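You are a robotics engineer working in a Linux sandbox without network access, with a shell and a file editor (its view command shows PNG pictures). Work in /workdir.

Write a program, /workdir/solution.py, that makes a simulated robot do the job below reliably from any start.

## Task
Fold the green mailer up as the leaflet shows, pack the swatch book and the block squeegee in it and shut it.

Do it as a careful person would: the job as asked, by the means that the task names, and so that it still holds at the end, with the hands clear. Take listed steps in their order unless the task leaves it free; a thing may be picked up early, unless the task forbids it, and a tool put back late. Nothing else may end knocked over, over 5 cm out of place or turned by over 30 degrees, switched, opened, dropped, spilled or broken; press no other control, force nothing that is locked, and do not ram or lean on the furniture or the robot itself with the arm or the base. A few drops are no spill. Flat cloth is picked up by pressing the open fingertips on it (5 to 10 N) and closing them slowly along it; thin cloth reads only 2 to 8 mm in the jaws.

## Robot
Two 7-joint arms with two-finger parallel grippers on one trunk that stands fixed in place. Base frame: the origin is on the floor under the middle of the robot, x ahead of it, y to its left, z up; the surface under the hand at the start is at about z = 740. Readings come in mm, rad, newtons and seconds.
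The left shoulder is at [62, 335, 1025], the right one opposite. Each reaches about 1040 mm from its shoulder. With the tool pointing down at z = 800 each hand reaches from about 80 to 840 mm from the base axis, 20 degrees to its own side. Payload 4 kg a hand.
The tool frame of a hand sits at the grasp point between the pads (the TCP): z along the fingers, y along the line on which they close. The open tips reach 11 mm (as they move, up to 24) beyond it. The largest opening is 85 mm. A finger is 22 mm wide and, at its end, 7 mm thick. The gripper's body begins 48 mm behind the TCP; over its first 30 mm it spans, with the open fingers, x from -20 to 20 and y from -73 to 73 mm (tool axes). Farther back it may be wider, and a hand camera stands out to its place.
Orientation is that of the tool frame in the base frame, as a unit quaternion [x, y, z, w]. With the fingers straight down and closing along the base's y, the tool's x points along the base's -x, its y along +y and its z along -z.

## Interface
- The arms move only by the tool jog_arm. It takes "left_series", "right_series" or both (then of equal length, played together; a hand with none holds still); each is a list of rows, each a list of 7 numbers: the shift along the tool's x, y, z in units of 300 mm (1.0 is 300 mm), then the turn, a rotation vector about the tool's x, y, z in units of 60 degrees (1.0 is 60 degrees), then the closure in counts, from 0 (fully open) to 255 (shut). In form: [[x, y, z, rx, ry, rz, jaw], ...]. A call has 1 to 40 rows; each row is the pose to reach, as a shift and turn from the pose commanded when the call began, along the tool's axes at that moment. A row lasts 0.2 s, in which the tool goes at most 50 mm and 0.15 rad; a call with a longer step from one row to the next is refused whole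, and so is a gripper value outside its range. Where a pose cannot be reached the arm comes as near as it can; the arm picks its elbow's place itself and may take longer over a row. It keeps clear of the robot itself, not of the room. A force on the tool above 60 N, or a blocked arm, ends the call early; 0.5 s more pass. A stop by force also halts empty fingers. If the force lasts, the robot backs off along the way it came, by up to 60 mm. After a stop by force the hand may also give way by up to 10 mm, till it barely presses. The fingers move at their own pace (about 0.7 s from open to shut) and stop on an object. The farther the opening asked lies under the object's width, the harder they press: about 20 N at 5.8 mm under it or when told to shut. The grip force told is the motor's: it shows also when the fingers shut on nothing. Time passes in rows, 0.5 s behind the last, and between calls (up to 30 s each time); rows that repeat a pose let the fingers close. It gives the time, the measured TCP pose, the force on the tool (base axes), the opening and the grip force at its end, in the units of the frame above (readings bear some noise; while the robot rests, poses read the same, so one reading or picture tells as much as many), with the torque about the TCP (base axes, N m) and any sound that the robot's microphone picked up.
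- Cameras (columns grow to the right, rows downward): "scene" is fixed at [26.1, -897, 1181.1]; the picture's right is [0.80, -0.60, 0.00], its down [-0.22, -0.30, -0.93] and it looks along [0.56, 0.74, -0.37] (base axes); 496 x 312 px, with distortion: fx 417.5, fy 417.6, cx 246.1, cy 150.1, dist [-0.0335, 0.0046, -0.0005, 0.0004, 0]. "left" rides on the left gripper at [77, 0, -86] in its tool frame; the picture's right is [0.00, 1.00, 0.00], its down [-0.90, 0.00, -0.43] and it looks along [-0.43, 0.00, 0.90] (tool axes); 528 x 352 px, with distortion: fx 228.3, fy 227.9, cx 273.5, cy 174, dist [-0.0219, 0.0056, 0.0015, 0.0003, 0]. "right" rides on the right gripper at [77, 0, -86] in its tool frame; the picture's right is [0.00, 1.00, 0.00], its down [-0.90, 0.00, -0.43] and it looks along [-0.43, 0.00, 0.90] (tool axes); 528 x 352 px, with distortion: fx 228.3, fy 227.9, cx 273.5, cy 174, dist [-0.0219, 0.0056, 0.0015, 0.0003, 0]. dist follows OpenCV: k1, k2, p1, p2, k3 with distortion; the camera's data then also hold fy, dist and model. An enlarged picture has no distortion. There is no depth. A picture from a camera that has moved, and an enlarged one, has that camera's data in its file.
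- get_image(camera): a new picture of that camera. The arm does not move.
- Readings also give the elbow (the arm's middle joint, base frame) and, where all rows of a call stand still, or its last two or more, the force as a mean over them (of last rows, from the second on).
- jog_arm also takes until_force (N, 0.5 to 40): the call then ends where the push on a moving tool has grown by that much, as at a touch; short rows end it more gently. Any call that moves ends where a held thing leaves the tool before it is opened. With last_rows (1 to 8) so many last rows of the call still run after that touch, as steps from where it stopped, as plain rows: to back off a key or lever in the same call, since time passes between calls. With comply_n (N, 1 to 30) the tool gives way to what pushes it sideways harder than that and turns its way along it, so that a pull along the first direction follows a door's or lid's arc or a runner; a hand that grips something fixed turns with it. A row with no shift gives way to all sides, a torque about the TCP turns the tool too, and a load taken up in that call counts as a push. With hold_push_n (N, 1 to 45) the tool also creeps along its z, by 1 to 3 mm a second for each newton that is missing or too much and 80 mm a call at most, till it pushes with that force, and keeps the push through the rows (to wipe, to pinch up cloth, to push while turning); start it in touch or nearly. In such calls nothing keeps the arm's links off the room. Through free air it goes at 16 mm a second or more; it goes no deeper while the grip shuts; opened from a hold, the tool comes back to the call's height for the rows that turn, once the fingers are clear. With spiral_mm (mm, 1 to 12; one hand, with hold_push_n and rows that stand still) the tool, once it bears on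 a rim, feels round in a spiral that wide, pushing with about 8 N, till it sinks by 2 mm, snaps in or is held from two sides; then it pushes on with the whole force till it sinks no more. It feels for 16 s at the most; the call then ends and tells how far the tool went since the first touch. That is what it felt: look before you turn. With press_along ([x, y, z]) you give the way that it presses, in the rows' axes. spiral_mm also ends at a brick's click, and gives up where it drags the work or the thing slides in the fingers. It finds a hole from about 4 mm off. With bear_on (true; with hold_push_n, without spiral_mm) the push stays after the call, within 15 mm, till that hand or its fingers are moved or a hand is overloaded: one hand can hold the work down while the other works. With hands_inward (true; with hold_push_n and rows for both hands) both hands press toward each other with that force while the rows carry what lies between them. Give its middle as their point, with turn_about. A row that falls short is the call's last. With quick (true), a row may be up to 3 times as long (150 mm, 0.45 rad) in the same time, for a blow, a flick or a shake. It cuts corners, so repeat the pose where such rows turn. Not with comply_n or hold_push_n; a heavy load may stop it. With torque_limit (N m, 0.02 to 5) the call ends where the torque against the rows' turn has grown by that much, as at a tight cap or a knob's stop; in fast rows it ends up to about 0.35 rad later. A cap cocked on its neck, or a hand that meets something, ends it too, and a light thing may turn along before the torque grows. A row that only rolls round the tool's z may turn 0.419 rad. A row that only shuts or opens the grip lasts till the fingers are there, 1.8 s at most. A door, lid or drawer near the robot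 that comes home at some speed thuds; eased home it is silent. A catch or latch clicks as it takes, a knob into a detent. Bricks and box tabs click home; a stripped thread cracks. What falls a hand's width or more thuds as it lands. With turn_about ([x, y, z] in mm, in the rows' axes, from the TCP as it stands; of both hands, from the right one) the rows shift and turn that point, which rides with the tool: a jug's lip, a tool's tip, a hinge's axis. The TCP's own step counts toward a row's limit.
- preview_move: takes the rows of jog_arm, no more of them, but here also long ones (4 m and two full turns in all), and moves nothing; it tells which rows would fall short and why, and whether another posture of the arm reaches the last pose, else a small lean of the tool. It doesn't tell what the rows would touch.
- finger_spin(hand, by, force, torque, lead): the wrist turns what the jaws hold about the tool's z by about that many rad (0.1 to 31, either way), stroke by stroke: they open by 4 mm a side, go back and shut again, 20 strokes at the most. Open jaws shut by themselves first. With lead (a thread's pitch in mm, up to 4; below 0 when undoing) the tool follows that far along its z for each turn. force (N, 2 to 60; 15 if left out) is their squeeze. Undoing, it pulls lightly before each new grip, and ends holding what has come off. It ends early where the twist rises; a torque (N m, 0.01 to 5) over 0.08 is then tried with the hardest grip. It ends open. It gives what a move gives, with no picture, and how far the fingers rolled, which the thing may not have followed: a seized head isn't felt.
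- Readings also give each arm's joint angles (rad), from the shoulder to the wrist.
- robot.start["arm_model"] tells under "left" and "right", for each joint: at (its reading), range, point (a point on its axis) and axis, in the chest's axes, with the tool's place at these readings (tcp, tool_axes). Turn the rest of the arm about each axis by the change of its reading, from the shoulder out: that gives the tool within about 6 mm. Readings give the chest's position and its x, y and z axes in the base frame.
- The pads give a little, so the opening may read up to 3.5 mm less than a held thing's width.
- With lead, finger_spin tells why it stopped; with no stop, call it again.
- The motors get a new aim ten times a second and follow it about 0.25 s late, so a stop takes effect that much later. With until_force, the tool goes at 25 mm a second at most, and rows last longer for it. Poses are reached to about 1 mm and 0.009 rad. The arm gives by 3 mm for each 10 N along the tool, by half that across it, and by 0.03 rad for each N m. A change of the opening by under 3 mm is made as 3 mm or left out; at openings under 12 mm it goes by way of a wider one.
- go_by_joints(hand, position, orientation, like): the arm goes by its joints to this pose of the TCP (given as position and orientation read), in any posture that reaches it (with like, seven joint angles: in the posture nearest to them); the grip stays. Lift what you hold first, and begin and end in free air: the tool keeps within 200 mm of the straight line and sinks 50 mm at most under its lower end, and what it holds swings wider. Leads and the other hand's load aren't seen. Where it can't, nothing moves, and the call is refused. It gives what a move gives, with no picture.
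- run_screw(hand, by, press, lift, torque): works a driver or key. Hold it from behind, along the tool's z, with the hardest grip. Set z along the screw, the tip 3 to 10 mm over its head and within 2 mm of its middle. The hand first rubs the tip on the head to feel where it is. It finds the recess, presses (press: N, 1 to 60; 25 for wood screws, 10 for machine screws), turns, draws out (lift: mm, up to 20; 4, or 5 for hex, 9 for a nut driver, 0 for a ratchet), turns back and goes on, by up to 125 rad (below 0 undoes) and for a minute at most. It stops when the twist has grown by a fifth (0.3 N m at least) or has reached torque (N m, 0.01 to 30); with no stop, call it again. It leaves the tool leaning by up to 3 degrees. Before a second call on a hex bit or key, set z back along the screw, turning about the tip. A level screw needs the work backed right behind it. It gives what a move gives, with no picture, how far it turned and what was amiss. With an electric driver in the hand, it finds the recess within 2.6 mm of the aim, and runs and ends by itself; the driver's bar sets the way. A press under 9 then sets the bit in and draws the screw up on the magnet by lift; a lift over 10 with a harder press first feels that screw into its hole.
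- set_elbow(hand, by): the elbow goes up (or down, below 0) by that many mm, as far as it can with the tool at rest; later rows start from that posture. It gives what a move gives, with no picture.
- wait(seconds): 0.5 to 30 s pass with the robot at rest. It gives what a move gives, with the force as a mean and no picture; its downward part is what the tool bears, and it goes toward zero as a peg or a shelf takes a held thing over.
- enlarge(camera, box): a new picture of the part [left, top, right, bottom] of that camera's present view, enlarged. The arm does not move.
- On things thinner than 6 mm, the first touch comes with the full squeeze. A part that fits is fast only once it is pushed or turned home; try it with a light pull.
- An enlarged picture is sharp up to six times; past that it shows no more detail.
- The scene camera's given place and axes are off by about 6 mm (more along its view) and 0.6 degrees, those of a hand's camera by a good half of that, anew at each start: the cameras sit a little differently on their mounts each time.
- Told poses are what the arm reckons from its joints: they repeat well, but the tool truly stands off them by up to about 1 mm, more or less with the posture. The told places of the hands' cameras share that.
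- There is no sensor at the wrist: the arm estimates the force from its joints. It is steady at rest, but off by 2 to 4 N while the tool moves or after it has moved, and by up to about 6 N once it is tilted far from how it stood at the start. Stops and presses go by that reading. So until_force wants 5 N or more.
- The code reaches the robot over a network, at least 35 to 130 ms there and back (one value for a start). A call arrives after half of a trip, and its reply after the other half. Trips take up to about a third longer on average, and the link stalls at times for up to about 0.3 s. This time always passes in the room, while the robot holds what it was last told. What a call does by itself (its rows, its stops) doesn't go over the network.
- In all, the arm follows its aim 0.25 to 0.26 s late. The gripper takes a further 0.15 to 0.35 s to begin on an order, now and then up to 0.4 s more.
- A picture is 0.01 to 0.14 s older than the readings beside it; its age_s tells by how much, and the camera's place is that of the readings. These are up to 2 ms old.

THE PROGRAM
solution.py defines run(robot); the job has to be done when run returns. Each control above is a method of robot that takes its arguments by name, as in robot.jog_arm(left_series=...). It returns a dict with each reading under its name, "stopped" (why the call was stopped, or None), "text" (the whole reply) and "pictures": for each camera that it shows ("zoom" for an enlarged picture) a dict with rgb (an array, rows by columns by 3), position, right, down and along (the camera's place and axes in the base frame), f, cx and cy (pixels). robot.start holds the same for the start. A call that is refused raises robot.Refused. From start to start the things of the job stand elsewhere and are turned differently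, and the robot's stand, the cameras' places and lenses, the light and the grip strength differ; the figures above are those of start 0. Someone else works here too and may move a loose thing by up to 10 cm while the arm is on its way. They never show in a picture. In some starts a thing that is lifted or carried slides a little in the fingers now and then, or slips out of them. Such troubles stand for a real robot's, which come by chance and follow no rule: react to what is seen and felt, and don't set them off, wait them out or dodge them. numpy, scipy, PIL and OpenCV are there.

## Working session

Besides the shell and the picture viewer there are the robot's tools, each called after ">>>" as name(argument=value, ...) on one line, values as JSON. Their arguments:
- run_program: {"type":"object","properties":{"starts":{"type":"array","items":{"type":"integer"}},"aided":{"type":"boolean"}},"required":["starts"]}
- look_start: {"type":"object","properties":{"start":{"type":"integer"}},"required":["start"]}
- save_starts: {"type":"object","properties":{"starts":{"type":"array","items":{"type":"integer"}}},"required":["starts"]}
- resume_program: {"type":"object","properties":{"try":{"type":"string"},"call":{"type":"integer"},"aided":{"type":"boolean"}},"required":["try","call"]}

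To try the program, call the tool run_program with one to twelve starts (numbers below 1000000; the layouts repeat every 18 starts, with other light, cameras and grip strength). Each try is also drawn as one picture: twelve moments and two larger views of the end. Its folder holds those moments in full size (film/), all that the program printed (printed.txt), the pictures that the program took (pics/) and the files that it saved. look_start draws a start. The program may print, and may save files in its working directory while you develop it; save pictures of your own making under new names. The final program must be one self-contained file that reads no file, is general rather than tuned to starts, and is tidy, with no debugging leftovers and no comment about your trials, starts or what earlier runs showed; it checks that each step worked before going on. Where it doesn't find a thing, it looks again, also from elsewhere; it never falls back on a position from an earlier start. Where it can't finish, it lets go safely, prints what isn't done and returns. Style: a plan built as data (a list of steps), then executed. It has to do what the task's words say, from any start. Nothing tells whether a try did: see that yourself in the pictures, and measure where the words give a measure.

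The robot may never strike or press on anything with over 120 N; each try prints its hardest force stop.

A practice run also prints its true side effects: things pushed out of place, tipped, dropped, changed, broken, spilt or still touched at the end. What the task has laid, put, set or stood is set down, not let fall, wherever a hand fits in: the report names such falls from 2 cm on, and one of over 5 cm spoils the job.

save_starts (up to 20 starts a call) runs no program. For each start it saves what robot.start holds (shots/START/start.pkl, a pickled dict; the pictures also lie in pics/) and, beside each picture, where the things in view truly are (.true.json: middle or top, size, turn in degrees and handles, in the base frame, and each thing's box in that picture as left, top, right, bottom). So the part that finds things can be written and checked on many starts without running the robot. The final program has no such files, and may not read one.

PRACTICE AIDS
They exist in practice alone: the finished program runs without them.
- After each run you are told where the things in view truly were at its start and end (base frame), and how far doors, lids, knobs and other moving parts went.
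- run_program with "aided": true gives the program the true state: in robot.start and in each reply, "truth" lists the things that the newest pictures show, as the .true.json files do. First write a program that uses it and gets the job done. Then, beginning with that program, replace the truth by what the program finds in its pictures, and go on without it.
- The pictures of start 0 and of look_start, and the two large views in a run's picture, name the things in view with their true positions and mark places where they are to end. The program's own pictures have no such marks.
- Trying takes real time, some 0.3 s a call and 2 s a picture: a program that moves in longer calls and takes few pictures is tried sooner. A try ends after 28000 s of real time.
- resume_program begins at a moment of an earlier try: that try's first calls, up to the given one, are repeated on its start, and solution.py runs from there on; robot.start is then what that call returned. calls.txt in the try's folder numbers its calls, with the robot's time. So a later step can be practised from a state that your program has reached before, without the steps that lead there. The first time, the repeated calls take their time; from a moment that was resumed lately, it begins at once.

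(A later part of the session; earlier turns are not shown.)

```bash
cd /workdir/src; cat e_steps.py
```

```text
# ---------------------------------------------------------------- the items

GRIP_HEIGHT = 6  # of the fingertips over an item's underside


def item_grip(item, place, height, width):
    """The hand over an item, camera turned inward, with the tips at a height once they are on the item."""
    camera = 105 * item.side + wrap(place[2] - 105 * item.side, 180)
    return opened(tips_at(vec(*place[:2], TABLE + height), aim(0, 0, camera), item.width), width)


def pick_up(job, item):
    """Goes over the item, looks again until it lies under the hand, and takes it; gives its place."""
    arms, side, place = job.arms, item.side, job.places[item.name]
    for _ in range(4):
        arms.one(side, item_grip(item, place, 120, OPEN), dwell=1)
        seen = find_item(job.views([side]), item, place, (150, 150))
        if seen is None:
            arms.one(side, job.station(side, 300, 250, 0))
            find_items(job, job.overview(), [item])
            place = job.places[item.name]
            continue
        steady = np.linalg.norm(seen[:2] - place[:2]) < 25 and abs(wrap(seen[2] - place[2], 180)) < 25
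        job.places[item.name] = place = seen
        if steady:
            arms.one(side, item_grip(item, place, 45, OPEN))
            if not arms.one(side, item_grip(item, place, GRIP_HEIGHT, OPEN), touch=12):
                arms.jaws(side, SHUT)
                if abs(arms.opening(side) - item.width) < 4:
                    return place
            arms.jaws(side, OPEN)
    raise Fault(f"the {item.name} could not be taken")


def carry(job, item, *stops):
    """Carries the item by way of (place, height of its underside), making sure that it is still held."""
    job.arms.one(item.side, *(item_grip(item, place, height + GRIP_HEIGHT, SHUT) for place, height in stops),
                 speed=150, carrying=True)
    if abs(job.arms.opening(item.side) - item.width) > 5:
        raise Fault(f"the {item.name} slipped out of the fingers")


def set_down(job, item, place, floor, width):
    """Lowers the item until it rests, opens the fingers to a width and lifts them out."""
    arms, side = job.arms, item.side
    arms.one(side, item_grip(item, place, floor + GRIP_HEIGHT - 0.5, SHUT), touch=8)
    arms.jaws(side, width)
    arms.one(side, item_grip(item, place, 130, width), speed=120, dwell=1)


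def find_items(job, views, items):
    for item in items:
        place = find_item(views, item, (job.middle + 30, 0), (330, 640))
        if place is None:
            elsewhere = job.views_from(330, 300, 0, camera=180) + job.views_from(330, 300, 0, ahead=120)
            place = find_item(elsewhere, item, (job.middle + 30, 0), (330, 640))
        if place is None:
            raise Fault(f"the {item.name} is not to be seen")
        job.places[item.name] = place


def pack(job, item):
    """Carries an item over its own end of the mailer and lays it on what is in there."""
    inside, outside = ((*job.box.at((u, 0.5, 0))[:2], job.box.place[2]) for u in (0, item.side * 240))
    place = pick_up(job, item)
    carry(job, item, (place, 20), ((*place[:2], inside[2]), 20), (outside, 20), (outside, 78), (inside, 78))
    carry(job, item, (inside, item.floor + 22))
    set_down(job, item, inside, item.floor, item.width + 6.5)


def check_packed(job, item):
    """Looks into the mailer: the item has to lie in it, clear of where the flap and wings go."""
    box = job.box
    job.arms.one(item.side, item_grip(item, box.place, 130, OPEN), dwell=1)
    place = find_item(job.views([item.side]), item, box.place, (50, 50), item.floor)
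    job.arms.one(item.side, job.station(item.side, 235, 200, 55))
    if place is None:
        return f"the {item.name} is not in the mailer"
    corners = placed(grid([-item.length / 2, item.length / 2], [-item.width / 2, item.width / 2], [0]), place)
    if (abs((corners - box.at((0, 0, 0))) @ turn(Z, box.place[2]))[:, :2] > vec(78, 47)).any():
        return f"the {item.name} lies askew in the mailer"
    return None


# ---------------------------------------------------------------- laying the blank out

POSTURE = [-0.3, 0.55, -0.9, 1.5, 0.45, 1.35, 1.0]  # leaves the wrists room to turn the cameras inward


def take_posture(job):
    for side in SIDES:
        job.arms.by_joints(side, job.station(side, 330, 330, 0), POSTURE)


def find_blank(job):
    views = job.overview()
    for _ in range(2):
        blank = Mailer((0, 0, 0))
        place, _ = search(views, {"card": blank.surface(30)}, (job.middle, 0, 0), (280, 400, 180), (20, 20, 10))
        blank, matched = fit_outline(views, blank.moved(place))
        if matched > 80 and misfit(views, blank) < 0.12:
            job.box = blank
            return views
        views = job.stand_by() + job.views_from(200, 330, 0, camera=180)
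    raise Fault("the flat mailer is not to be seen")


def plan_route(job, views):
    """Chooses where to work, between the table's edge and the leaflet; gives the way there for the blank's middle."""
    edge, leaflet = table_limits(views, job.box, job.places[BOOK.name])

    def farthest(y):
        room = (BLANK_RADIUS + 12) ** 2 - (leaflet[:, 1] - y) ** 2
        return (leaflet[room > 0, 0] - np.sqrt(room[room > 0])).min(initial=600)

    job.middle = min(farthest(0), max(475, edge + 212))
    x, y, _ = job.box.at(HUB)
    lane = min(x, job.middle, *map(farthest, np.linspace(0, y, 6)))
    return np.array([(x, y), (lane, y), (lane, 0), (job.middle, 0)])


def clearance(job, item, places, route):
    """How far an item at each place would be from where the blank and low fingers will pass."""
    outline = placed(border(item.length, item.width, 0), places)[..., :2]
    path = np.vstack([np.linspace(a, b, 8) for a, b in zip(route, route[1:])])
    swept = np.linalg.norm(outline[..., None, :] - path, axis=-1).min(-1) - BLANK_RADIUS - 12
    worked = np.linalg.norm(outline - route[-1], axis=-1) - 300
    reached = (abs(outline - vec(box_x(job), 0)) - vec(170, 342)).max(-1)
    return np.minimum.reduce([swept, worked, reached]).min(-1)


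def put_aside(job, item, views, route):
    """Moves an item to the nearest free spot of the table that is out of the way."""
    old = job.places[item.name]
    spots = grid(np.arange(job.middle - 150, job.middle + 220, 12), -item.side * np.arange(300, 540, 12), [0])
    ground = placed(grid(np.linspace(-1, 1, 9) * (item.length / 2 + 25), np.linspace(-42, 42, 7), [0]), spots)
    free = np.max([view.sample("table", ground) for view in views], 0) > 0.5
    free |= (abs((ground[..., :2] - old[:2]) @ turn(Z, old[2])[:2, :2]) < vec(item.length, item.width) / 2 + 25).all(-1)
    spots = spots[(free.mean(1) > 0.96) & (clearance(job, item, spots, route) > 15)]
    if not len(spots):
        raise Fault(f"there is no free spot for the {item.name}")
    spot = spots[np.linalg.norm(spots[:, :2] - old[:2], axis=1).argmin()]
    carry(job, item, (pick_up(job, item), 12), (spot, 12))
    set_down(job, item, spot, 0, OPEN)
    job.arms.one(item.side, job.station(item.side, 330, 250, 0))


def slide_blank(job, route):
    """Presses a fingertip of each hand on the blank, slides it along the route and turns it, lid to the left."""
    def fingers(hubs, angles, height):
        return {side: [tips_at(vec(*point, TABLE + height) - side * 95 * turn(Z, a) @ Y,
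                               turn(Z, a) @ aim(-90 * side, 10, 180 - 20 * side)) for point, a in zip(hubs, angles)]
                for side in SIDES}

    spin = -wrap(job.box.place[2])
    count = int(np.ceil(abs(spin) / 56))
    for stroke in range(max(count, 1)):
        way = list(route if stroke == 0 else route[-1:])
        angles = np.hstack([np.full(len(way), -0.5), np.linspace(-0.4, 0.5, 10)]) * spin / max(count, 1)
        way += way[-1:] * 10
        job.arms.move(fingers(way[:1], angles, 25))
        job.arms.move(fingers(way[:1], angles, -3), speed=60, dwell=1)
        job.arms.move(fingers(way, angles, -3), speed=100, dwell=1)
        job.arms.move(fingers(way[-1:], angles[-1:], 25), speed=100)
    job.arms.both(lambda side: job.station(side, 200, 200, 0))


def lay_out(job):
    """Clears the items out of the way and brings the blank to the middle, lid to the left."""
    for _ in range(9):
        views = find_blank(job)
        find_items(job, views, ITEMS)
        route = plan_route(job, views)
        in_the_way = [item for item in ITEMS if clearance(job, item, [job.places[item.name]], route)[0] < 0]
        if in_the_way:
            for item in in_the_way:
                put_aside(job, item, views, route)
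        elif (abs(route[0] - route[-1]) > vec(12, 20)).any() or abs(wrap(job.box.place[2])) > 5:
            slide_blank(job, route)
        else:
            return
    raise Fault("the blank does not come to lie in the middle")


def calibrate(job):
    """Finds how each camera sits on its hand, from views of the blank with the hands turned different ways."""
    views = (job.views_from(140, 230, 0, camera=180, ahead=-30) + job.views_from(170, 300, 25)
             + job.views_from(140, 230, 0, camera=0, ahead=30) + job.stand_by())
    box, matched = fit_outline(views, job.box.moved((*job.box.place[:2], wrap(job.box.place[2]))),
                               list(job.mounts.values()))
    if matched < 300 or misfit(views, box) > 0.06:
        for mount in job.mounts.values():
            mount[:] = 0
        raise Fault("the views of the blank do not agree")
    job.box = box


# ---------------------------------------------------------------- front and back walls

UPRIGHT = aim(0, 0, 180)


def lift_edge(job, side, u, hinge, length):
    """Raises a flat panel with a fingertip that pushes on its free edge, toward the hinge and up."""
    def finger(angle, radius):
        cos, sin = cos_sin(angle)
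        return job.box.tips((u, hinge + np.sign(hinge) * (radius * cos + 5.5), radius * sin - (angle == 0)), UPRIGHT)

    job.arms.one(side, finger(0, length - 8), speed=40, dwell=1)
    job.arms.one(side, *(finger(angle, length - 8 + angle * 0.04) for angle in range(4, 69, 4)))
    job.arms.one(side, finger(68, length + 15), finger(41, length + 30))


def fold_wall_over(job, side, u, lean, start):
    """Pushes the wall on this hand's side far over and presses it, so that it springs back to upright."""
    axes = aim(-90 * side, lean, 180)

    def finger(angle):
        cos, sin = cos_sin(angle)
        edge = -side * 5.5 * np.clip((angle - 127.5) / 12.5, -1, 1)
        return job.box.tips((u, -side * (56.5 + 48 * cos + 2 * sin), 1.5 + 48 * sin - 2 * cos), axes, SHUT, (0, edge))

    job.arms.one(side, *map(finger, range(start, 151, 8)))
    for depth in (8, 15):
        job.arms.one(side, shifted(finger(150), -depth * Z), speed=30, dwell=8)
    job.arms.one(side, *map(finger, range(150, 60, -10)))


def raise_front_wall(job):
    arms, box, leaning = job.arms, job.box, aim(-90, 40, 180)

    def holder(z):
        return box.lowest_tip((25, 28, z), aim(90, 45, -90), OPEN)

    lifter = [box.tips((25, -130, z), UPRIGHT) for z in (120, 10, -1)]
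    arms.move({RIGHT: lifter[:1], LEFT: [holder(120)]})
    arms.move({RIGHT: lifter[1:], LEFT: [holder(10), holder(-11)]}, dwell=1)
    if box.angle("front wall") < 20:
        lift_edge(job, RIGHT, 25, -56.5, 60)
    arms.one(RIGHT, *(box.lowest_tip((25, v, z), leaning) for v, z in ((-135, 25), (-120, 5), (-105, 8))))
    fold_wall_over(job, RIGHT, 25, 40, 38)
    arms.one(RIGHT, box.tips((25, -110, 100), leaning))
    arms.one(LEFT, holder(120))


def raise_back_wall(job):
    """Lifts the flap's edge, swings flap, lid and back wall up by it, then folds the wall over."""
    arms, box, leaning = job.arms, job.box, aim(90, 42, 180)

    def on_lid(z):
        return box.lowest_tip((0, 165, z), aim(-90, 42, 90), OPEN)

    def on_side_panel(z):
        return box.tips((-190, 0, z), aim(180, 8, 180), OPEN)

    def on_flap(wall, lid, flap, width=SHUT, radius=30):
        v, z = vec(56.5, 1.5) + sum(length * vec(*cos_sin(angle)) for length, angle in
                                    ((61.2, wall), (LID_LENGTH, wall + lid), (radius, flap)))
        return box.tips((0, v, z), aim(90, 90 - flap, 180), width)

    lying = box.angle("back wall") < 35
    if lying and box.angle("flap") < 25:
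        arms.move({LEFT: [box.tips((0, 295, z), UPRIGHT) for z in (120, 10, -1)],
                   RIGHT: [on_lid(z) for z in (130, 10, -11)]}, dwell=1)
        lift_edge(job, LEFT, 0, 227.2, 54)
        arms.one(RIGHT, on_lid(110))
    arms.one(RIGHT, *map(on_side_panel, (110, 10, -8)))
    if lying:
        arms.one(LEFT, on_flap(0, 0, 40, 36, 75), on_flap(0, 0, 40, 36), dwell=1)
        arms.pinch_card(LEFT, 4)
        arms.one(LEFT, *(on_flap(angle, 8, min(100, 38 + angle * 0.62)) for angle in range(4, 121, 8)), dwell=2)
        arms.one(LEFT, *(on_flap(angle, 0, min(100, 38 + angle * 0.62)) for angle in range(116, 58, -8)),
                 on_flap(58, 0, 72))
        arms.jaws(LEFT, 30)
        arms.one(LEFT, on_flap(58, 0, 72, 30, 75))
    arms.one(LEFT, box.lowest_tip((-20, 250, 190), leaning), box.lowest_tip((-20, 190, 30), leaning))
    fold_wall_over(job, LEFT, -20, 42, 38)
    arms.one(LEFT, box.tips((-20, 150, 60), leaning), box.tips((-20, 240, 160), leaning))
    arms.one(RIGHT, on_side_panel(130), box.tips((-150, -170, 160), UPRIGHT, OPEN))


# ---------------------------------------------------------------- ears and side walls

def box_x(job):
    """The x at which the mailer stands once its front faces the robot."""
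    return min(job.middle, 475)


def wall_grip(box, side, width=SHUT, back=0, lean=32, roll=0):
    """The hand on the front wall; with roll, the mailer is tipped about the edge at this hand's end."""
    axes = turn(X, 1) @ from_side(side, lean)
    tipping, edge = turn(Y, side * roll), vec(side * 93.3, 0, 0)
    return box.tips(edge + tipping @ (vec(side * 38, -57, 31.5) - back * axes[:, 2] - edge), tipping @ axes, width)


def beside(box, side, width=48):
    return box.tips((side * 230, -50, 130), from_side(side, 45), width)


def take_wall(job, side, lean=32):
    job.arms.one(side, *(wall_grip(job.box, side, 30, back, lean) for back in (120, 0)))
    job.arms.pinch_card(side)


def release_wall(job, side, lean=32):
    job.arms.jaws(side, 30, 2)
    job.arms.one(side, wall_grip(job.box, side, 30, 120, lean))


def turn_to_front(job):
    """Turns the mailer by its front wall until that faces the robot, one end toward each hand."""
    job.middle = box_x(job)
    goal = vec(job.middle, 0, -90)
    take_wall(job, RIGHT, 0)
    job.arms.one(RIGHT, *(wall_grip(job.box.moved(place), RIGHT, lean=0)
                          for place in np.linspace(job.box.place, goal, 19)[1:]), dwell=1)
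    job.box = job.box.moved(goal)
    release_wall(job, RIGHT, 0)
    job.look({})
    if (abs(job.box.place - goal) > vec(25, 25, 6)).any():
        raise Fault("the mailer did not follow the hand")


def fold_tab_over(job, side, jaws_at):
    """Sweeps an ear or a wing round with one finger and squeezes it flat onto its panel, so that it stays square.

    jaws_at(out, inward, width, squeezing) is the pose with that finger at a place off the hinge.
    """
    arms = job.arms
    arms.one(side, jaws_at(75, -48, 48), jaws_at(32, -48, 48))
    sweep = ((32, -10), (31, 8), (24, 18), (14, 25), (3, 27), (-10, 26), (-22, 24))
    arms.one(side, *(jaws_at(*place, 48) for place in sweep), speed=100)
    arms.one(side, jaws_at(-22, 4.5, 9, True), dwell=5)
    arms.one(side, jaws_at(-22, 14, 15, True), jaws_at(-20, 23, 24, True), pause=1)
    arms.one(side, jaws_at(-5, 24, 24, True), jaws_at(20, 24, 24, True), speed=60)
    arms.one(side, jaws_at(75, 24, 24, True))


def fold_ears(job, side):
    take_wall(job, -side)
    job.arms.one(side, beside(job.box, side))
    for name, end in (("front ear", -1), ("back ear", 1)):
        def jaws_at(out, inward, width, squeezing=False):
            tilt = turn(X, 0 if squeezing else -7 * end)
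            place = tilt @ vec(side * (89.9 + out), -end * (inward - width / 2), 32)
            return job.box.tips(vec(0, end * 56.5, 1.5) + place, tilt @ from_side(side, 70), width)

        if job.box.angle(f"{HAND[side]} {name}") < 70:
            fold_tab_over(job, side, jaws_at)
    job.arms.one(side, beside(job.box, side))
    release_wall(job, -side)


def roll_side_wall(job, side):
    """Raises the outer wall, rolls the inner one over the ears and presses its tabs into their slots."""
    arms, box = job.arms, job.box

    def tips(u, z, lean, width=SHUT, v=0):
        return box.tips((side * u, v, z), aim(90 - 90 * side, lean, -90), width)

    def outer_finger(u, z, lean, width):
        cos, sin = cos_sin(lean)
        return tips(u - width / 2 * cos, z + width / 2 * sin, lean, width)

    take_wall(job, -side)
    clicks, outer = arms.clicks, box.angle(f"{HAND[side]} outer wall")
    if outer < 80:
        arms.one(side, tips(250, 100, 45))
        if outer < 25:
            arms.move({side: [tips(240, 8, 48)], -side: [wall_grip(box, -side, roll=6)]}, dwell=1)
            arms.one(side, tips(205, 8, 48))
            arms.move({side: [tips(200, 20, 48), tips(185, 45, 50), tips(165, 66, 55)],
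                       -side: [wall_grip(box, -side)]}, dwell=1)
        rolling = ((175, 38, 55, 42), (160, 40, 55, 42), (136, 50, 55, 42), (115, 52, 55, 42), (104, 50, 55, 42),
                   (96, 45, 55, 42), (96, 44, 40, 42), (96, 43, 25, 42), (95.5, 40, 10, 42), (95.5, 36, 0, 42),
                   (95.5, 30, 0, 36), (95.5, 22, 0, 30), (95.5, 15, 0, 25))
        arms.one(side, *(outer_finger(*stage) for stage in rolling), speed=100, pause=1, dwell=2)
        arms.one(side, outer_finger(95.5, 15, 0, 19), dwell=3)
        arms.one(side, tips(90.5, 17, 0), tips(90, 20, 0), pause=2)
        arms.one(side, tips(88, 20, 0, 24), dwell=3)
        arms.one(side, tips(88, 78, 0, 24))
    else:
        arms.one(side, tips(110, 130, 0))
    for v in (0, -20, 15):
        if arms.clicks < clicks + 2:
            arms.one(side, tips(86, 74, 0, v=v), dwell=3)
            arms.one(side, tips(86, 52, 0, v=v), speed=40, dwell=3)
            arms.one(side, tips(86, 74, 0, v=v))
    arms.one(side, tips(86, 110, 0), tips(200, 170, 20, v=-20))
    release_wall(job, -side)
    if arms.clicks == clicks and outer < 80:
        raise Fault("the tabs were not heard to click")


# ---------------------------------------------------------------- the lid

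def along_lid(angle):
    """The directions along a panel that leans at this angle, and across it toward its inner face."""
    cos, sin = cos_sin(angle)
    return vec(0, cos, sin), vec(0, -sin, cos)


def lid_slope(box):
    return box.angle("back wall") + box.angle("lid")


def lid_jaws(box, side, slope, u, inward=0, width=SHUT):
    """The hand at its own end of the lid, jaws across the card."""
    along, across = along_lid(slope)
    return box.tips(LID_HINGE + side * u * X + 62 * along + inward * across,
                    turn(X, slope - 90) @ from_side(side, 75), width)


def take_lid(job):
    slope = lid_slope(job.box)
    job.arms.one(LEFT, *(lid_jaws(job.box, LEFT, slope, u, width=50) for u in (180, 69)))
    job.arms.pinch_card(LEFT)
    return slope


def swing_lid(job, start, end):
    job.arms.one(LEFT, *(lid_jaws(job.box, LEFT, slope, 69) for slope in np.linspace(start, end, 12)), dwell=2)


def release_lid(job, slope):
    job.arms.jaws(LEFT, 40, 2)
    job.arms.one(LEFT, lid_jaws(job.box, LEFT, slope, 180, width=40))


def open_lid(job):
    """Bends the lid far back, so that it stays out of the way while the items go in."""
    take_wall(job, RIGHT)
    swing_lid(job, take_lid(job), 15)
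    swing_lid(job, 15, 53)
    release_lid(job, 53)
    release_wall(job, RIGHT)


def fold_flap(job):
    """Folds the flap only part of the way: what it springs back will hold the lid shut."""
    along, across = along_lid(85)

    def finger(angle, radius=42, back=0):
        cos, sin = cos_sin(angle)
        clear = 1.5 * cos + 11 * np.clip((90 - angle) / 20, -1, 1) + back
        return job.box.tips(LID_HINGE + 10 * X + (LID_LENGTH + radius * cos + 1.5 * sin) * along
                            + (radius * sin - clear) * across, aim(0, 0, -90))

    swing_lid(job, take_lid(job), 85)
    job.arms.one(RIGHT, job.box.tips((150, 60, 260), aim(0, 0, -90)), finger(0, 90, 30), finger(0, 42, 30))
    job.arms.one(RIGHT, *map(finger, range(0, 129, 8)), speed=100, dwell=5)
    job.arms.one(RIGHT, *(finger(angle, 46) for angle in range(128, 60, -12)), finger(50, 90),
                 job.box.tips((170, 0, 250), aim(0, 0, -90)))
    swing_lid(job, 85, 74)
    release_lid(job, 74)


def fold_wing(job, side):
    slope = lid_slope(job.box) + 3
    take_wall(job, -side)
    job.arms.one(side, job.box.tips((side * 220, 90, 200), from_side(side, 55), 48))
    fold_tab_over(job, side, lambda out, inward, width, squeezing=False:
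                  lid_jaws(job.box, side, slope, 82 + out, inward - width / 2, width))
    release_wall(job, -side)


def shut_lid(job):
    """One hand bears on a side wall; the other draws the lid forward and steers the flap in between its fingers."""
    arms, box = job.arms, job.box
    upright = from_side(LEFT, 0)

    def holder(z, out=0):
        return box.tips((89.5 + out, 0, 64 + z), from_side(RIGHT, 85), 60, (-11, 0))

    def hook(slope):
        along, _ = along_lid(slope)
        z = min(152, (LID_HINGE + LID_LENGTH * along)[2] - 17) if slope > 90 else 152
        radius = LID_LENGTH if slope < 90 else (z - LID_HINGE[2]) / along[2]
        return box.tips((-10, LID_HINGE[1] + radius * along[1] + 1.5 - OPEN / 2, z), upright, OPEN)

    def fork(slope, flap, flap_radius=35, tilt=None, width=None):
        (along, across), (down_flap, across_flap) = along_lid(slope), along_lid(slope + flap)
        crease = LID_HINGE + LID_LENGTH * along
        on_lid, on_flap = crease - 20 * along - 1.5 * across, crease + flap_radius * down_flap - 1.5 * across_flap
        if tilt is None:
            tilt = min(115, np.degrees(np.arctan2(*(on_flap - on_lid)[:0:-1])) % 360 - 90)
            up, forward = along_lid(tilt)
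            on_lid = on_lid - along * ((on_lid - on_flap) @ up) / (along @ up)
            width = (on_flap - on_lid) @ forward
        return box.tips(on_lid + along_lid(tilt)[1] * width / 2 - 10 * X, turn(X, tilt - 90) @ upright, width)

    slope = lid_slope(box)
    first = hook(min(slope - 11, 140))
    arms.move({LEFT: [box.tips((-180, 40, 260), upright, OPEN), shifted(first, 70 * Z)],
               RIGHT: [holder(25, 60), holder(12)]})
    arms.one(RIGHT, holder(-9), speed=60, dwell=2)
    if slope < 155:
        arms.one(LEFT, first, speed=80)
        if slope < 119:
            arms.one(LEFT, *map(hook, np.linspace(slope + 2, 118, 6)), fork(119, 68, tilt=66, width=OPEN),
                     *(fork(angle, 68, tilt=66, width=50) for angle in (120, 120, 121)), speed=80, pause=1)
        tucking = ((124, 68), (125, 78), (127, 88), (130, 98), (135, 106), (142, 112), (149, 112), (154, 112),
                   (158, 110, 33), (162, 106, 28))
        arms.one(LEFT, *(fork(max(angle, min(slope + 2, 142)), *rest) for angle, *rest in tucking), speed=80, pause=1)
        arms.one(LEFT, *(box.tips((-10, v, z), upright, 66) for v, z in ((-28, 78), (-30, 58))), speed=40, dwell=2)
        arms.one(LEFT, box.tips((-10, -30, 110), upright, 66), speed=60)
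    arms.one(LEFT, box.tips((-10, -38, 120), upright), dwell=3)
    arms.one(LEFT, box.tips((-10, -38, 58), upright), speed=40, dwell=3)
    arms.one(LEFT, box.tips((-10, -38, 160), upright), speed=80)
    arms.one(RIGHT, holder(20), holder(40, 70))
```

```bash
cd /workdir/src; cat f_plan.py z_dev.py; ls x_try.py; ls /workdir/runs | tail -20
```

```text
# ---------------------------------------------------------------- the plan

# folds: for each crease that a step moves, the angle expected of it and the least and most that will do
# check: a further look, which gives what is amiss or None
Step = namedtuple("Step", "name action arguments folds check", defaults=((), None, None))
ATTEMPTS = 3


def on_side(side, names, angles):
    return {f"{HAND[side]} {name}": angles for name in names}


PLAN = [
    Step("take up the working posture", take_posture),
    Step("lay the blank out", lay_out),
    Step("calibrate the cameras", calibrate),
    Step("raise the front wall", raise_front_wall, (),
         {"front wall": (87, 75, 105), **{f"{hand} front ear": (-30, -60, 110) for hand in HAND.values()}}),
    Step("raise the back wall", raise_back_wall, (),
         {"back wall": (83, 72, 105), "lid": (1, -20, 20), "flap": (3, -30, 60),
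          **{f"{hand} back ear": (-15, -60, 110) for hand in HAND.values()}}),
    Step("turn the mailer's front to the robot", turn_to_front),
    *(Step(f"fold the {HAND[side]} ears in", fold_ears, (side,),
           on_side(side, ("front ear", "back ear"), (89, 70, 110))) for side in (LEFT, RIGHT)),
    *(Step(f"roll the {HAND[side]} side wall in", roll_side_wall, (side,),
           {**on_side(side, ("outer wall",), (90, 82, 100)),
            **on_side(side, ("wall top", "inner wall"), (90, 60, 120))}) for side in (RIGHT, LEFT)),
    Step("bend the lid back", open_lid, (), {"back wall": (89, 80, 100), "lid": (-35, -60, -22)}),
    *(Step(f"pack the {item.name}", pack, (item,), {}, check_packed) for item in ITEMS),
    Step("fold the flap", fold_flap, (), {"lid": (-17, -40, 10), "flap": (67, 50, 100)}),
    *(Step(f"fold the {HAND[side]} wing", fold_wing, (side,), on_side(side, ("wing",), (88, 76, 110)))
      for side in SIDES),
    Step("shut the lid", shut_lid, (), {"lid": (90, 85, 100), "flap": (88, 70, 110)}),
]


def attempt(job, step):
    """Carries a step out once and looks at what came of it; gives what is amiss, or None."""
    amiss = None
    try:
        step.action(job, *step.arguments)
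    except (Fault, job.robot.Refused) as fault:
        amiss = str(fault)
        job.let_go()
    if step.folds is not None:
        job.look({name: expected for name, (expected, _, _) in step.folds.items()})
        for name, (_, least, most) in step.folds.items():
            if not least <= job.box.angle(name) <= most:
                amiss = amiss or f"the {name} stands at {job.box.angle(name):.0f} degrees"
    return step.check(job, *step.arguments) if step.check else amiss


def carry_out(job, step):
    for _ in range(ATTEMPTS):
        amiss = attempt(job, step)
        if amiss is None:
            return
        print(f"{step.name}: {amiss}")
    raise Fault(f"it failed {ATTEMPTS} times")


def run(robot):
    job = Job(robot)
    for number, step in enumerate(PLAN):
        try:
            carry_out(job, step)
        except (Fault, robot.Refused) as fault:
            job.let_go()
            print(f"Gave up: {fault}. Not done:", "; ".join(rest.name for rest in PLAN[number:]))
            return
    print("The mailer is folded, packed and shut.")


# ================= dev only
import json, time, traceback
np.set_printoptions(precision=1, suppress=True, linewidth=220)
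class Spy:
    def __init__(s, r): s.r, s.n, s.truth, s.start, s.Refused, s.clock = r, 0, {}, r.start, r.Refused, 0; s.note(r.start); s.peak = 0
    def note(s, rep):
        for t in rep.get('truth', []): s.truth[t['name'].replace('green mailer ', '')] = t
        s.clock = rep.get('clock', s.clock)
    def __getattr__(s, name):
        def call(**k):
            rep = getattr(s.r, name)(**k); s.n += 1; s.note(rep)
            if name in ('jog_arm', 'go_by_joints'):
                s.peak = max([s.peak] + [np.linalg.norm(rep[h + '_wrist_force']) for h in ('left', 'right')])
                fn = [f.name for f in traceback.extract_stack() if f.name not in ('move', 'one', 'both', 'play', 'call')][-1]
                ex = [l[:150] for l in rep['text'].split('\n') if 'heard' in l or 'out of reach' in l]
                if rep['stopped'] or ex: print('   ', s.n, fn, (rep['stopped'] or '')[:75], *ex)
                LOG.write(f"{s.n} {fn} t={s.clock} " + ' | '.join(f"{h[0]} {np.array(rep[h+'_position'])} F{np.array(rep[h+'_wrist_force'])} w{rep[h+'_gripper_width']} q{np.round(rep[h+'_joint angles'],2).tolist()}" for h in ('left', 'right')) + '\n'); LOG.flush()
            return rep
        return call
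LOG = open('log.txt', 'w')
short = lambda n: ''.join(w[0] for w in n.split())
_attempt, _fit, _misfit, _find = attempt, fit_outline, misfit, find_item
last = {}
def fit_outline(*a):
    r = _fit(*a); last['n'] = r[1]; return r
def misfit(*a):
    last['m'] = _misfit(*a); last.setdefault('ms', []).append(round(float(last['m']), 3)); return last['m']
def find_item(views, item, *a):
    p = _find(views, item, *a); t = SPY.truth.get(item.name)
    if t: LOG.write(f"item {item.name} {p} true {t['centre']} {t['yaw']} tilt {t['tilt']}\n")
    return p
def attempt(job, step):
    SPY.peak = 0; last.clear(); amiss = 'x'
    try:
        amiss = _attempt(job, step); return amiss
    finally:
        T, o = SPY.truth, ''
        if job.box is not None:
            t = T.get('green mailer')
            o = f"{job.box.place}" + (f" e{job.box.place - vec(*t['centre'][:2], t['yaw'])}" if t else '') + f" n{last.get('n')} m{last.get('ms')}"
            for n in PANELS:
                tn = T.get('tuck flap' if n == 'flap' else n.replace('wing', 'lid wing'), {}).get('now')
                a = job.box.angle(n)
                if n in (step.folds or {}) or (tn is not None and abs(tn - a) > 12 and 'wall top' not in n and 'inner' not in n): o += f" {short(n)}={a:.0f}" + (f"/{tn:.0f}" if tn is not None else '')
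            LOG.write('STATE ' + json.dumps(dict(step=PLAN.index(step), call=SPY.n + BASE, ok=amiss is None, place=job.box.place.tolist(), angles={k: float(v) for k, v in job.box.angles.items()}, middle=float(job.middle), places={k: list(map(float, v)) for k, v in job.places.items()}, mounts={k: v.tolist() for k, v in job.mounts.items()})) + '\n'); LOG.flush()
        print(f"[{SPY.n + BASE}] {SPY.clock:.0f}s {PLAN.index(step)} {step.action.__name__} F{SPY.peak:.0f} {o}", *([job.mounts[s] * [1, 1, 1, 57.3, 57.3, 57.3] for s in SIDES] if step.action is calibrate else []))
BASE, STATE, STOP = 0, None, 99
def run(robot):
    global SPY, BASE
    SPY = Spy(robot); job = Job(SPY); first = 0
    if STATE:
        job.box = Mailer(STATE['place'], STATE['angles']); job.middle = STATE['middle']; BASE = STATE['call']
        job.places = {k: vec(*v) for k, v in STATE['places'].items()}
        for k, v in STATE['mounts'].items(): job.mounts[int(k)][:] = v
        first = STATE['step'] + STATE['ok']
    for number, step in list(enumerate(PLAN))[first:STOP + 1]:
        try: carry_out(job, step)
        except (Fault, robot.Refused) as fault:
            job.let_go(); print(f"Gave up: {fault}. at", step.name); return
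    print("DONE")
017_start17
018_start17
019_start17
020_start17
021_start17
022_start17
023_start17
024_start17
025_start17
026_start17
027_start17
028_start17
029_start17
030_start17
031_start17
032_start17
033_start17
034_start17
035_start17
037_start9ls: cannot access 'x_try.py': No such file or directory
```

```bash
cd /workdir; ls dev; cat dev/e6.py; for r in 022 024 025 026 031; do echo "== $r"; ls runs/${r}_start17 | head -20; done
```

```text
e1.py
e2.py
e3.py
e4.py
e5.py
e6.py
e7.py
lib.py
mk.sh
model.py
mont.py
orth.py
r.py
t1.py
t2.py
t3.py
HAND={1:'right',-1:'left'}
def wallgrip(f,s,hh=30,jaw=255,lean=32,roll=0,a=89):
    R=rot(X,90-a)@ori(90-90*s,lean,90+90*s); P=V(s*38,-56.5-30*cs(a)[0],31.5)-R[:,2]*(hh-30)
    Q=rot(Y,s*roll); O=V(s*93.3,0,0); return f.tip(O+Q@(P-O),Q@R,jaw)
def take(b,f,s,lean=32):
    h=HAND[s]; b.go({h:wallgrip(f,s,120,J(30),lean)},{h:wallgrip(f,s,30,J(30),lean)}); b.go({h:wallgrip(f,s,30,255,lean)},{'n':3})
def drop(b,f,s,lean=32):
    h=HAND[s]; b.go({h:wallgrip(f,s,30,J(30),lean)},{'n':2},{h:wallgrip(f,s,130,J(30),lean)},{h:f.tip((s*230,-50,130),ori(90-90*s,45,90+90*s),J(48))})
def pinch_turn(b,f,s,c2,yaw2):
    h=HAND[s]; b.go({h:f.tip((-150*s,-60,140),ori(0,0,90+90*s),J(30))}); take(b,f,s,0)
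    c,y=f.c.copy(),f.yaw; ks=[]
    for t in np.linspace(0,1,19)[1:]:
        f.set(c[:2]+(V(*c2)-c[:2])*t,y+(yaw2-y)*t); ks.append({h:wallgrip(f,s,lean=0)})
    b.go(*ks,{'n':1}); f.snap('turned')
def ears(b,f,s):
    h=HAND[s]
    b.go({h:f.tip((s*230,-50,130),ori(90-90*s,45,90+90*s),J(48))})
    ear(b,f,h,s,-1,0); ear(b,f,h,s,1,0)
    b.go({h:f.tip((s*230,-20,150),ori(90-90*s,45,90+90*s),J(48))})
def side(b,f,s):
    az=90-90*s; h=HAND[s]; o=HAND[-s]
    def T(r,z,lean,jaw=255,off=0): return f.tip((s*(r+off*cs(lean)[0]),0,z-off*cs(lean)[1]),ori(az,lean,-90),jaw)
    def Bt(r,z,lean,W): return T(r,z,lean,J(W),-W/2)
    C=(s*90,0,40)
    b.go({h:T(250,100,45)},{h:T(240,8,48),o:wallgrip(f,-s,roll=6)},{'n':1}); f.snap('rolled',C,200,h=o)
    b.go({h:T(205,8,48)},{h:T(200,20,48),o:wallgrip(f,-s)},{h:T(185,45,50)},{h:T(165,66,55)},{'n':1}); f.snap('under',C,150,h=h)
    for ks in ([(175,38,55,42),(160,40,55,42),(136,50,55,42)],[(115,52,55,42),(104,50,55,42),(96,45,55,42)],[(96,44,40,42),(96,43,25,42)],[(95.5,40,10,42),(95.5,36,0,42)],[(95.5,32,0,36),(95.5,28,0,30)],[(95.5,25,0,25),(95.5,24,0,20)],[(95.5,24,0,15),(95,24,0,10)]):
        b.go(*[k for x in ks for k in ({h:Bt(*x)},{'n':1})],v=100); f.snap(str(ks[-1]),C,150,h=h)
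    b.go({h:T(90,24,0)},{'n':3}); f.snap('squeezed',C,150,h=h); print(b.last[h+'_gripper_width'])
    b.go({h:T(86,24,0,J(30))},{'n':3},{h:T(86,100,0,J(30))}); f.snap('free',C,150,h=h)
== 022
calls.txt
film
film.png
pics
printed.txt
solution.py
== 024
calls.txt
film
film.png
pics
printed.txt
solution.py
== 025
calls.txt
film
film.png
pics
printed.txt
solution.py
== 026
calls.txt
film
film.png
pics
printed.txt
solution.py
== 031
calls.txt
film
film.png
pics
printed.txt
solution.py
```

```bash
cd /workdir; cat runs/037_start9/printed.txt | cut -c1-260; sed -n 215,245p runs/037_start9/calls.txt | cut -c1-250; grep -E "^(21[5-9]|22[0-9]|23[0-9]) " runs/037_start9/log.txt | sed 's/q\[[^]]*\]//g' | cut -c1-250
```

```text
[2] 8s 0 take_posture F2 
[115] 209s 1 lay_out F18 [526.9 -43.1  -4.7] e[-0.1  2.9 -0.7] n184 m[0.026, 0.023, 0.033, 0.035, 0.036, 0.039, 0.04, 0.041, 0.04]
[127] 228s 2 calibrate F2 [527.  -44.4  -4.6] e[-0.   1.6 -0.6] n1129 m[0.012] [ 1.6  1.9  1.7 -0.   0.   0. ] [ 1.   3.1 10.7 -0.4 -0.3 -0.4]
[142] 260s 3 raise_front_wall F25 [527.9 -44.3  -4.5] e[-0.1  1.7 -0.5] n352 m[0.013] fw=92/88 rfe=-32/-32 lfe=-37/-32
[164] 314s 4 raise_back_wall F26 [527.6 -46.5  -5.3] e[-0.4  0.5 -0.3] n276 m[0.011] bw=83/84 l=3/1 f=4/3 rbe=-7/-12 lbe=-8/-12
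[172] 331s 5 turn_to_front F3 [474.5  -0.8 -90.4] e[-0.5  0.2 -0.4] n257 m[0.018]
[193] 362s 6 fold_ears F5 [473.7  -1.2 -90.7] e[-0.3  0.8  0.3] n272 m[0.018] lfe=89/89 lbe=90/88
[214] 394s 7 fold_ears F7 [472.3  -2.  -91.2] e[-0.7  0.  -0.2] n276 m[0.016] rfe=89/88 rbe=90/88
    222 roll_side_wall stopped in row 4 (right hand): the held thing left the tool; the commanded 
[244] 448s 8 roll_side_wall F27 [471.   -2.2 -91.6] e[0.  0.8 0.4] n276 m[0.021] row=50/50 rwt=89/36 riw=90/61
roll the right side wall in: the tabs were not heard to click
    258 roll_side_wall stopped in row 1 (right hand): the held thing left the tool; the commanded 
[271] 499s 8 roll_side_wall F25 [469.   -2.3 -92.2] e[ 0.   0.7 -0.2] n245 m[0.022] row=49/49 rwt=69/36 riw=89/69
roll the right side wall in: the tabs were not heard to click
    282 roll_side_wall stopped in row 1 (right hand): the held thing left the tool; the commanded 
[298] 551s 8 roll_side_wall F29 [466.9  -2.6 -92.8] e[-0.1  1.4  0.2] n294 m[0.018] row=41/41 rwt=91/36 riw=96/71
roll the right side wall in: the tabs were not heard to click
Gave up: it failed 3 times. at roll the right side wall in
215 396.1 s jog_arm
216 397.9 s jog_arm
217 401.0 s jog_arm
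218 402.3 s jog_arm
219 403.1 s jog_arm
220 404.5 s jog_arm
221 411.9 s jog_arm
222 413.2 s jog_arm
223 415.0 s jog_arm
224 416.4 s jog_arm
225 418.2 s jog_arm
226 419.6 s jog_arm
227 421.4 s jog_arm
228 422.9 s jog_arm
229 424.3 s jog_arm
230 426.1 s jog_arm
231 426.9 s jog_arm
232 428.2 s jog_arm
233 430.0 s jog_arm
234 430.8 s jog_arm
235 432.6 s jog_arm
236 434.4 s jog_arm
237 435.5 s jog_arm
238 437.5 s jog_arm
239 440.2 s jog_arm
240 442.0 s jog_arm
241 444.8 s jog_arm
242 447.9 s jog_arm
243 448.0 s get_image
244 448.1 s get_image
245 450.5 s jog_arm
215 take_wall t=396.1 l [415.5  50.4 790.7] F[-0.3  0.5  1.4] w30.3  | r [ 474.3 -244.2  947. ] F[-2.8 -3.2  1.3] w84.7 
216 jaws t=397.9 l [415.6  50.1 790.9] F[0.4 0.6 1.2] w3.0  | r [ 474.4 -244.2  946.9] F[-2.7 -3.2  1.2] w84.7 
217 roll_side_wall t=401.0 l [415.6  50.1 791. ] F[-0.6  1.2  1.4] w3.0  | r [ 466.3 -269.   858. ] F[-2.3 -3.3  0.1] w0.0 
218 roll_side_wall t=402.3 l [415.4  55.8 795.5] F[-1.4  1.  -0.2] w3.0  | r [ 465.9 -259.6  764.1] F[-4.  -2.1  0.4] w0.0 
219 roll_side_wall t=403.1 l [415.6  55.9 795.6] F[-1.2  0.8 -0.3] w3.0  | r [ 466.4 -224.6  763.9] F[-2.3 -2.9  2. ] w0.0 
220 roll_side_wall t=404.5 l [416.1  50.8 791.2] F[0.  1.9 1.6] w3.0  | r [ 467.7 -186.5  820.7] F[-2.5 -2.2 -0.3] w0.0 
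221 roll_side_wall t=411.9 l [415.5  50.6 791.2] F[0.3 0.  1.2] w3.0  | r [470.1 -85.  779.9] F[0.7 0.7 1.2] w25.2 
222 roll_side_wall t=413.2 l [415.6  50.5 791.1] F[ 1.  -0.2  0.5] w3.0  | r [470.  -87.7 780.1] F[0.4 1.6 1.3] w20.0 
223 roll_side_wall t=415.0 l [415.8  50.8 792.4] F[-0.3  1.3  3.8] w3.0  | r [470.3 -92.6 782.8] F[-1.   0.2 -2.2] w9.2 
224 roll_side_wall t=416.4 l [415.7  50.1 791. ] F[ 0.3 -0.9  2.4] w3.0  | r [470.6 -89.9 783.9] F[-0.6  1.   2.4] w24.4 
225 roll_side_wall t=418.2 l [415.3  50.9 791.3] F[-0.2  1.   2.5] w3.0  | r [470.4 -89.2 841.4] F[-1.6  0.5 -0.3] w24.1 
226 roll_side_wall t=419.6 l [415.4  50.6 791.3] F[-0.4  0.9  2.2] w3.0  | r [470.5 -87.4 837.6] F[0.4 0.8 0.2] w0.0 
227 roll_side_wall t=421.4 l [415.2  50.4 791. ] F[ 0.8 -0.3 -0.8] w3.0  | r [470.6 -80.8 829.8] F[-2.7  4.7 24.1] w0.0 
228 roll_side_wall t=422.9 l [415.4  50.5 791.1] F[0.  0.8 0.7] w3.0  | r [470.  -87.5 838.4] F[-0.9  1.7 -0.8] w0.0 
229 roll_side_wall t=424.3 l [415.4  50.4 791. ] F[0.3 0.3 0.5] w3.0  | r [450.4 -87.4 838.3] F[0.6 0.8 0.3] w0.0 
230 roll_side_wall t=426.1 l [415.2  50.4 791. ] F[ 0.7  0.4 -0.5] w3.0  | r [450.5 -81.3 829.7] F[-4.3  4.6 26.7] w0.0 
231 roll_side_wall t=426.9 l [415.2  50.5 791. ] F[-0.5  1.2  0.7] w3.0  | r [450.  -87.5 838.3] F[ 0.   1.2 -1. ] w0.0 
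232 roll_side_wall t=428.2 l [415.3  50.5 791. ] F[-1.1  0.9  0.1] w3.0  | r [484.9 -89.1 837.7] F[-1.3  3.   0.3] w0.0 
233 roll_side_wall t=430.0 l [415.4  50.3 791.1] F[ 0.   0.  -0.7] w3.0  | r [486.1 -81.9 829.4] F[-4.8  3.7 23.5] w0.0 
234 roll_side_wall t=430.8 l [415.3  50.5 791.2] F[-0.5  0.5  1. ] w3.0  | r [485.6 -87.8 838.3] F[ 0.3  0.4 -0.5] w0.0 
235 roll_side_wall t=432.6 l [415.5  50.3 791.1] F[-0.5 -0.6  0.9] w3.0  | r [ 447.6 -209.7  933.6] F[ 0.  -0.7  0.2] w0.0 
236 jaws t=434.4 l [415.5  50.4 791.1] F[-0.6 -0.4  0.7] w30.0  | r [ 447.8 -209.4  933.5] F[ 0.  -0.8  0.5] w0.0 
237 release_wall t=435.5 l [415.3 113.9 892.7] F[-0.3  0.9  0.4] w30.0  | r [ 447.8 -209.4  933.4] F[-0.3  0.1  1.4] w0.0 
238 jaws t=437.5 l [415.3 113.7 892.5] F[-0.4  0.7  0. ] w30.0  | r [ 447.8 -209.3  933.4] F[-0.3  0.   1.4] w20.0 
239 let_go t=440.2 l [415.3 113.7 892.5] F[-0.5  0.6  0. ] w30.0  | r [ 446.9 -304.1 1107.2] F[ 1.1 -0.4  0.4] w20.0 
```

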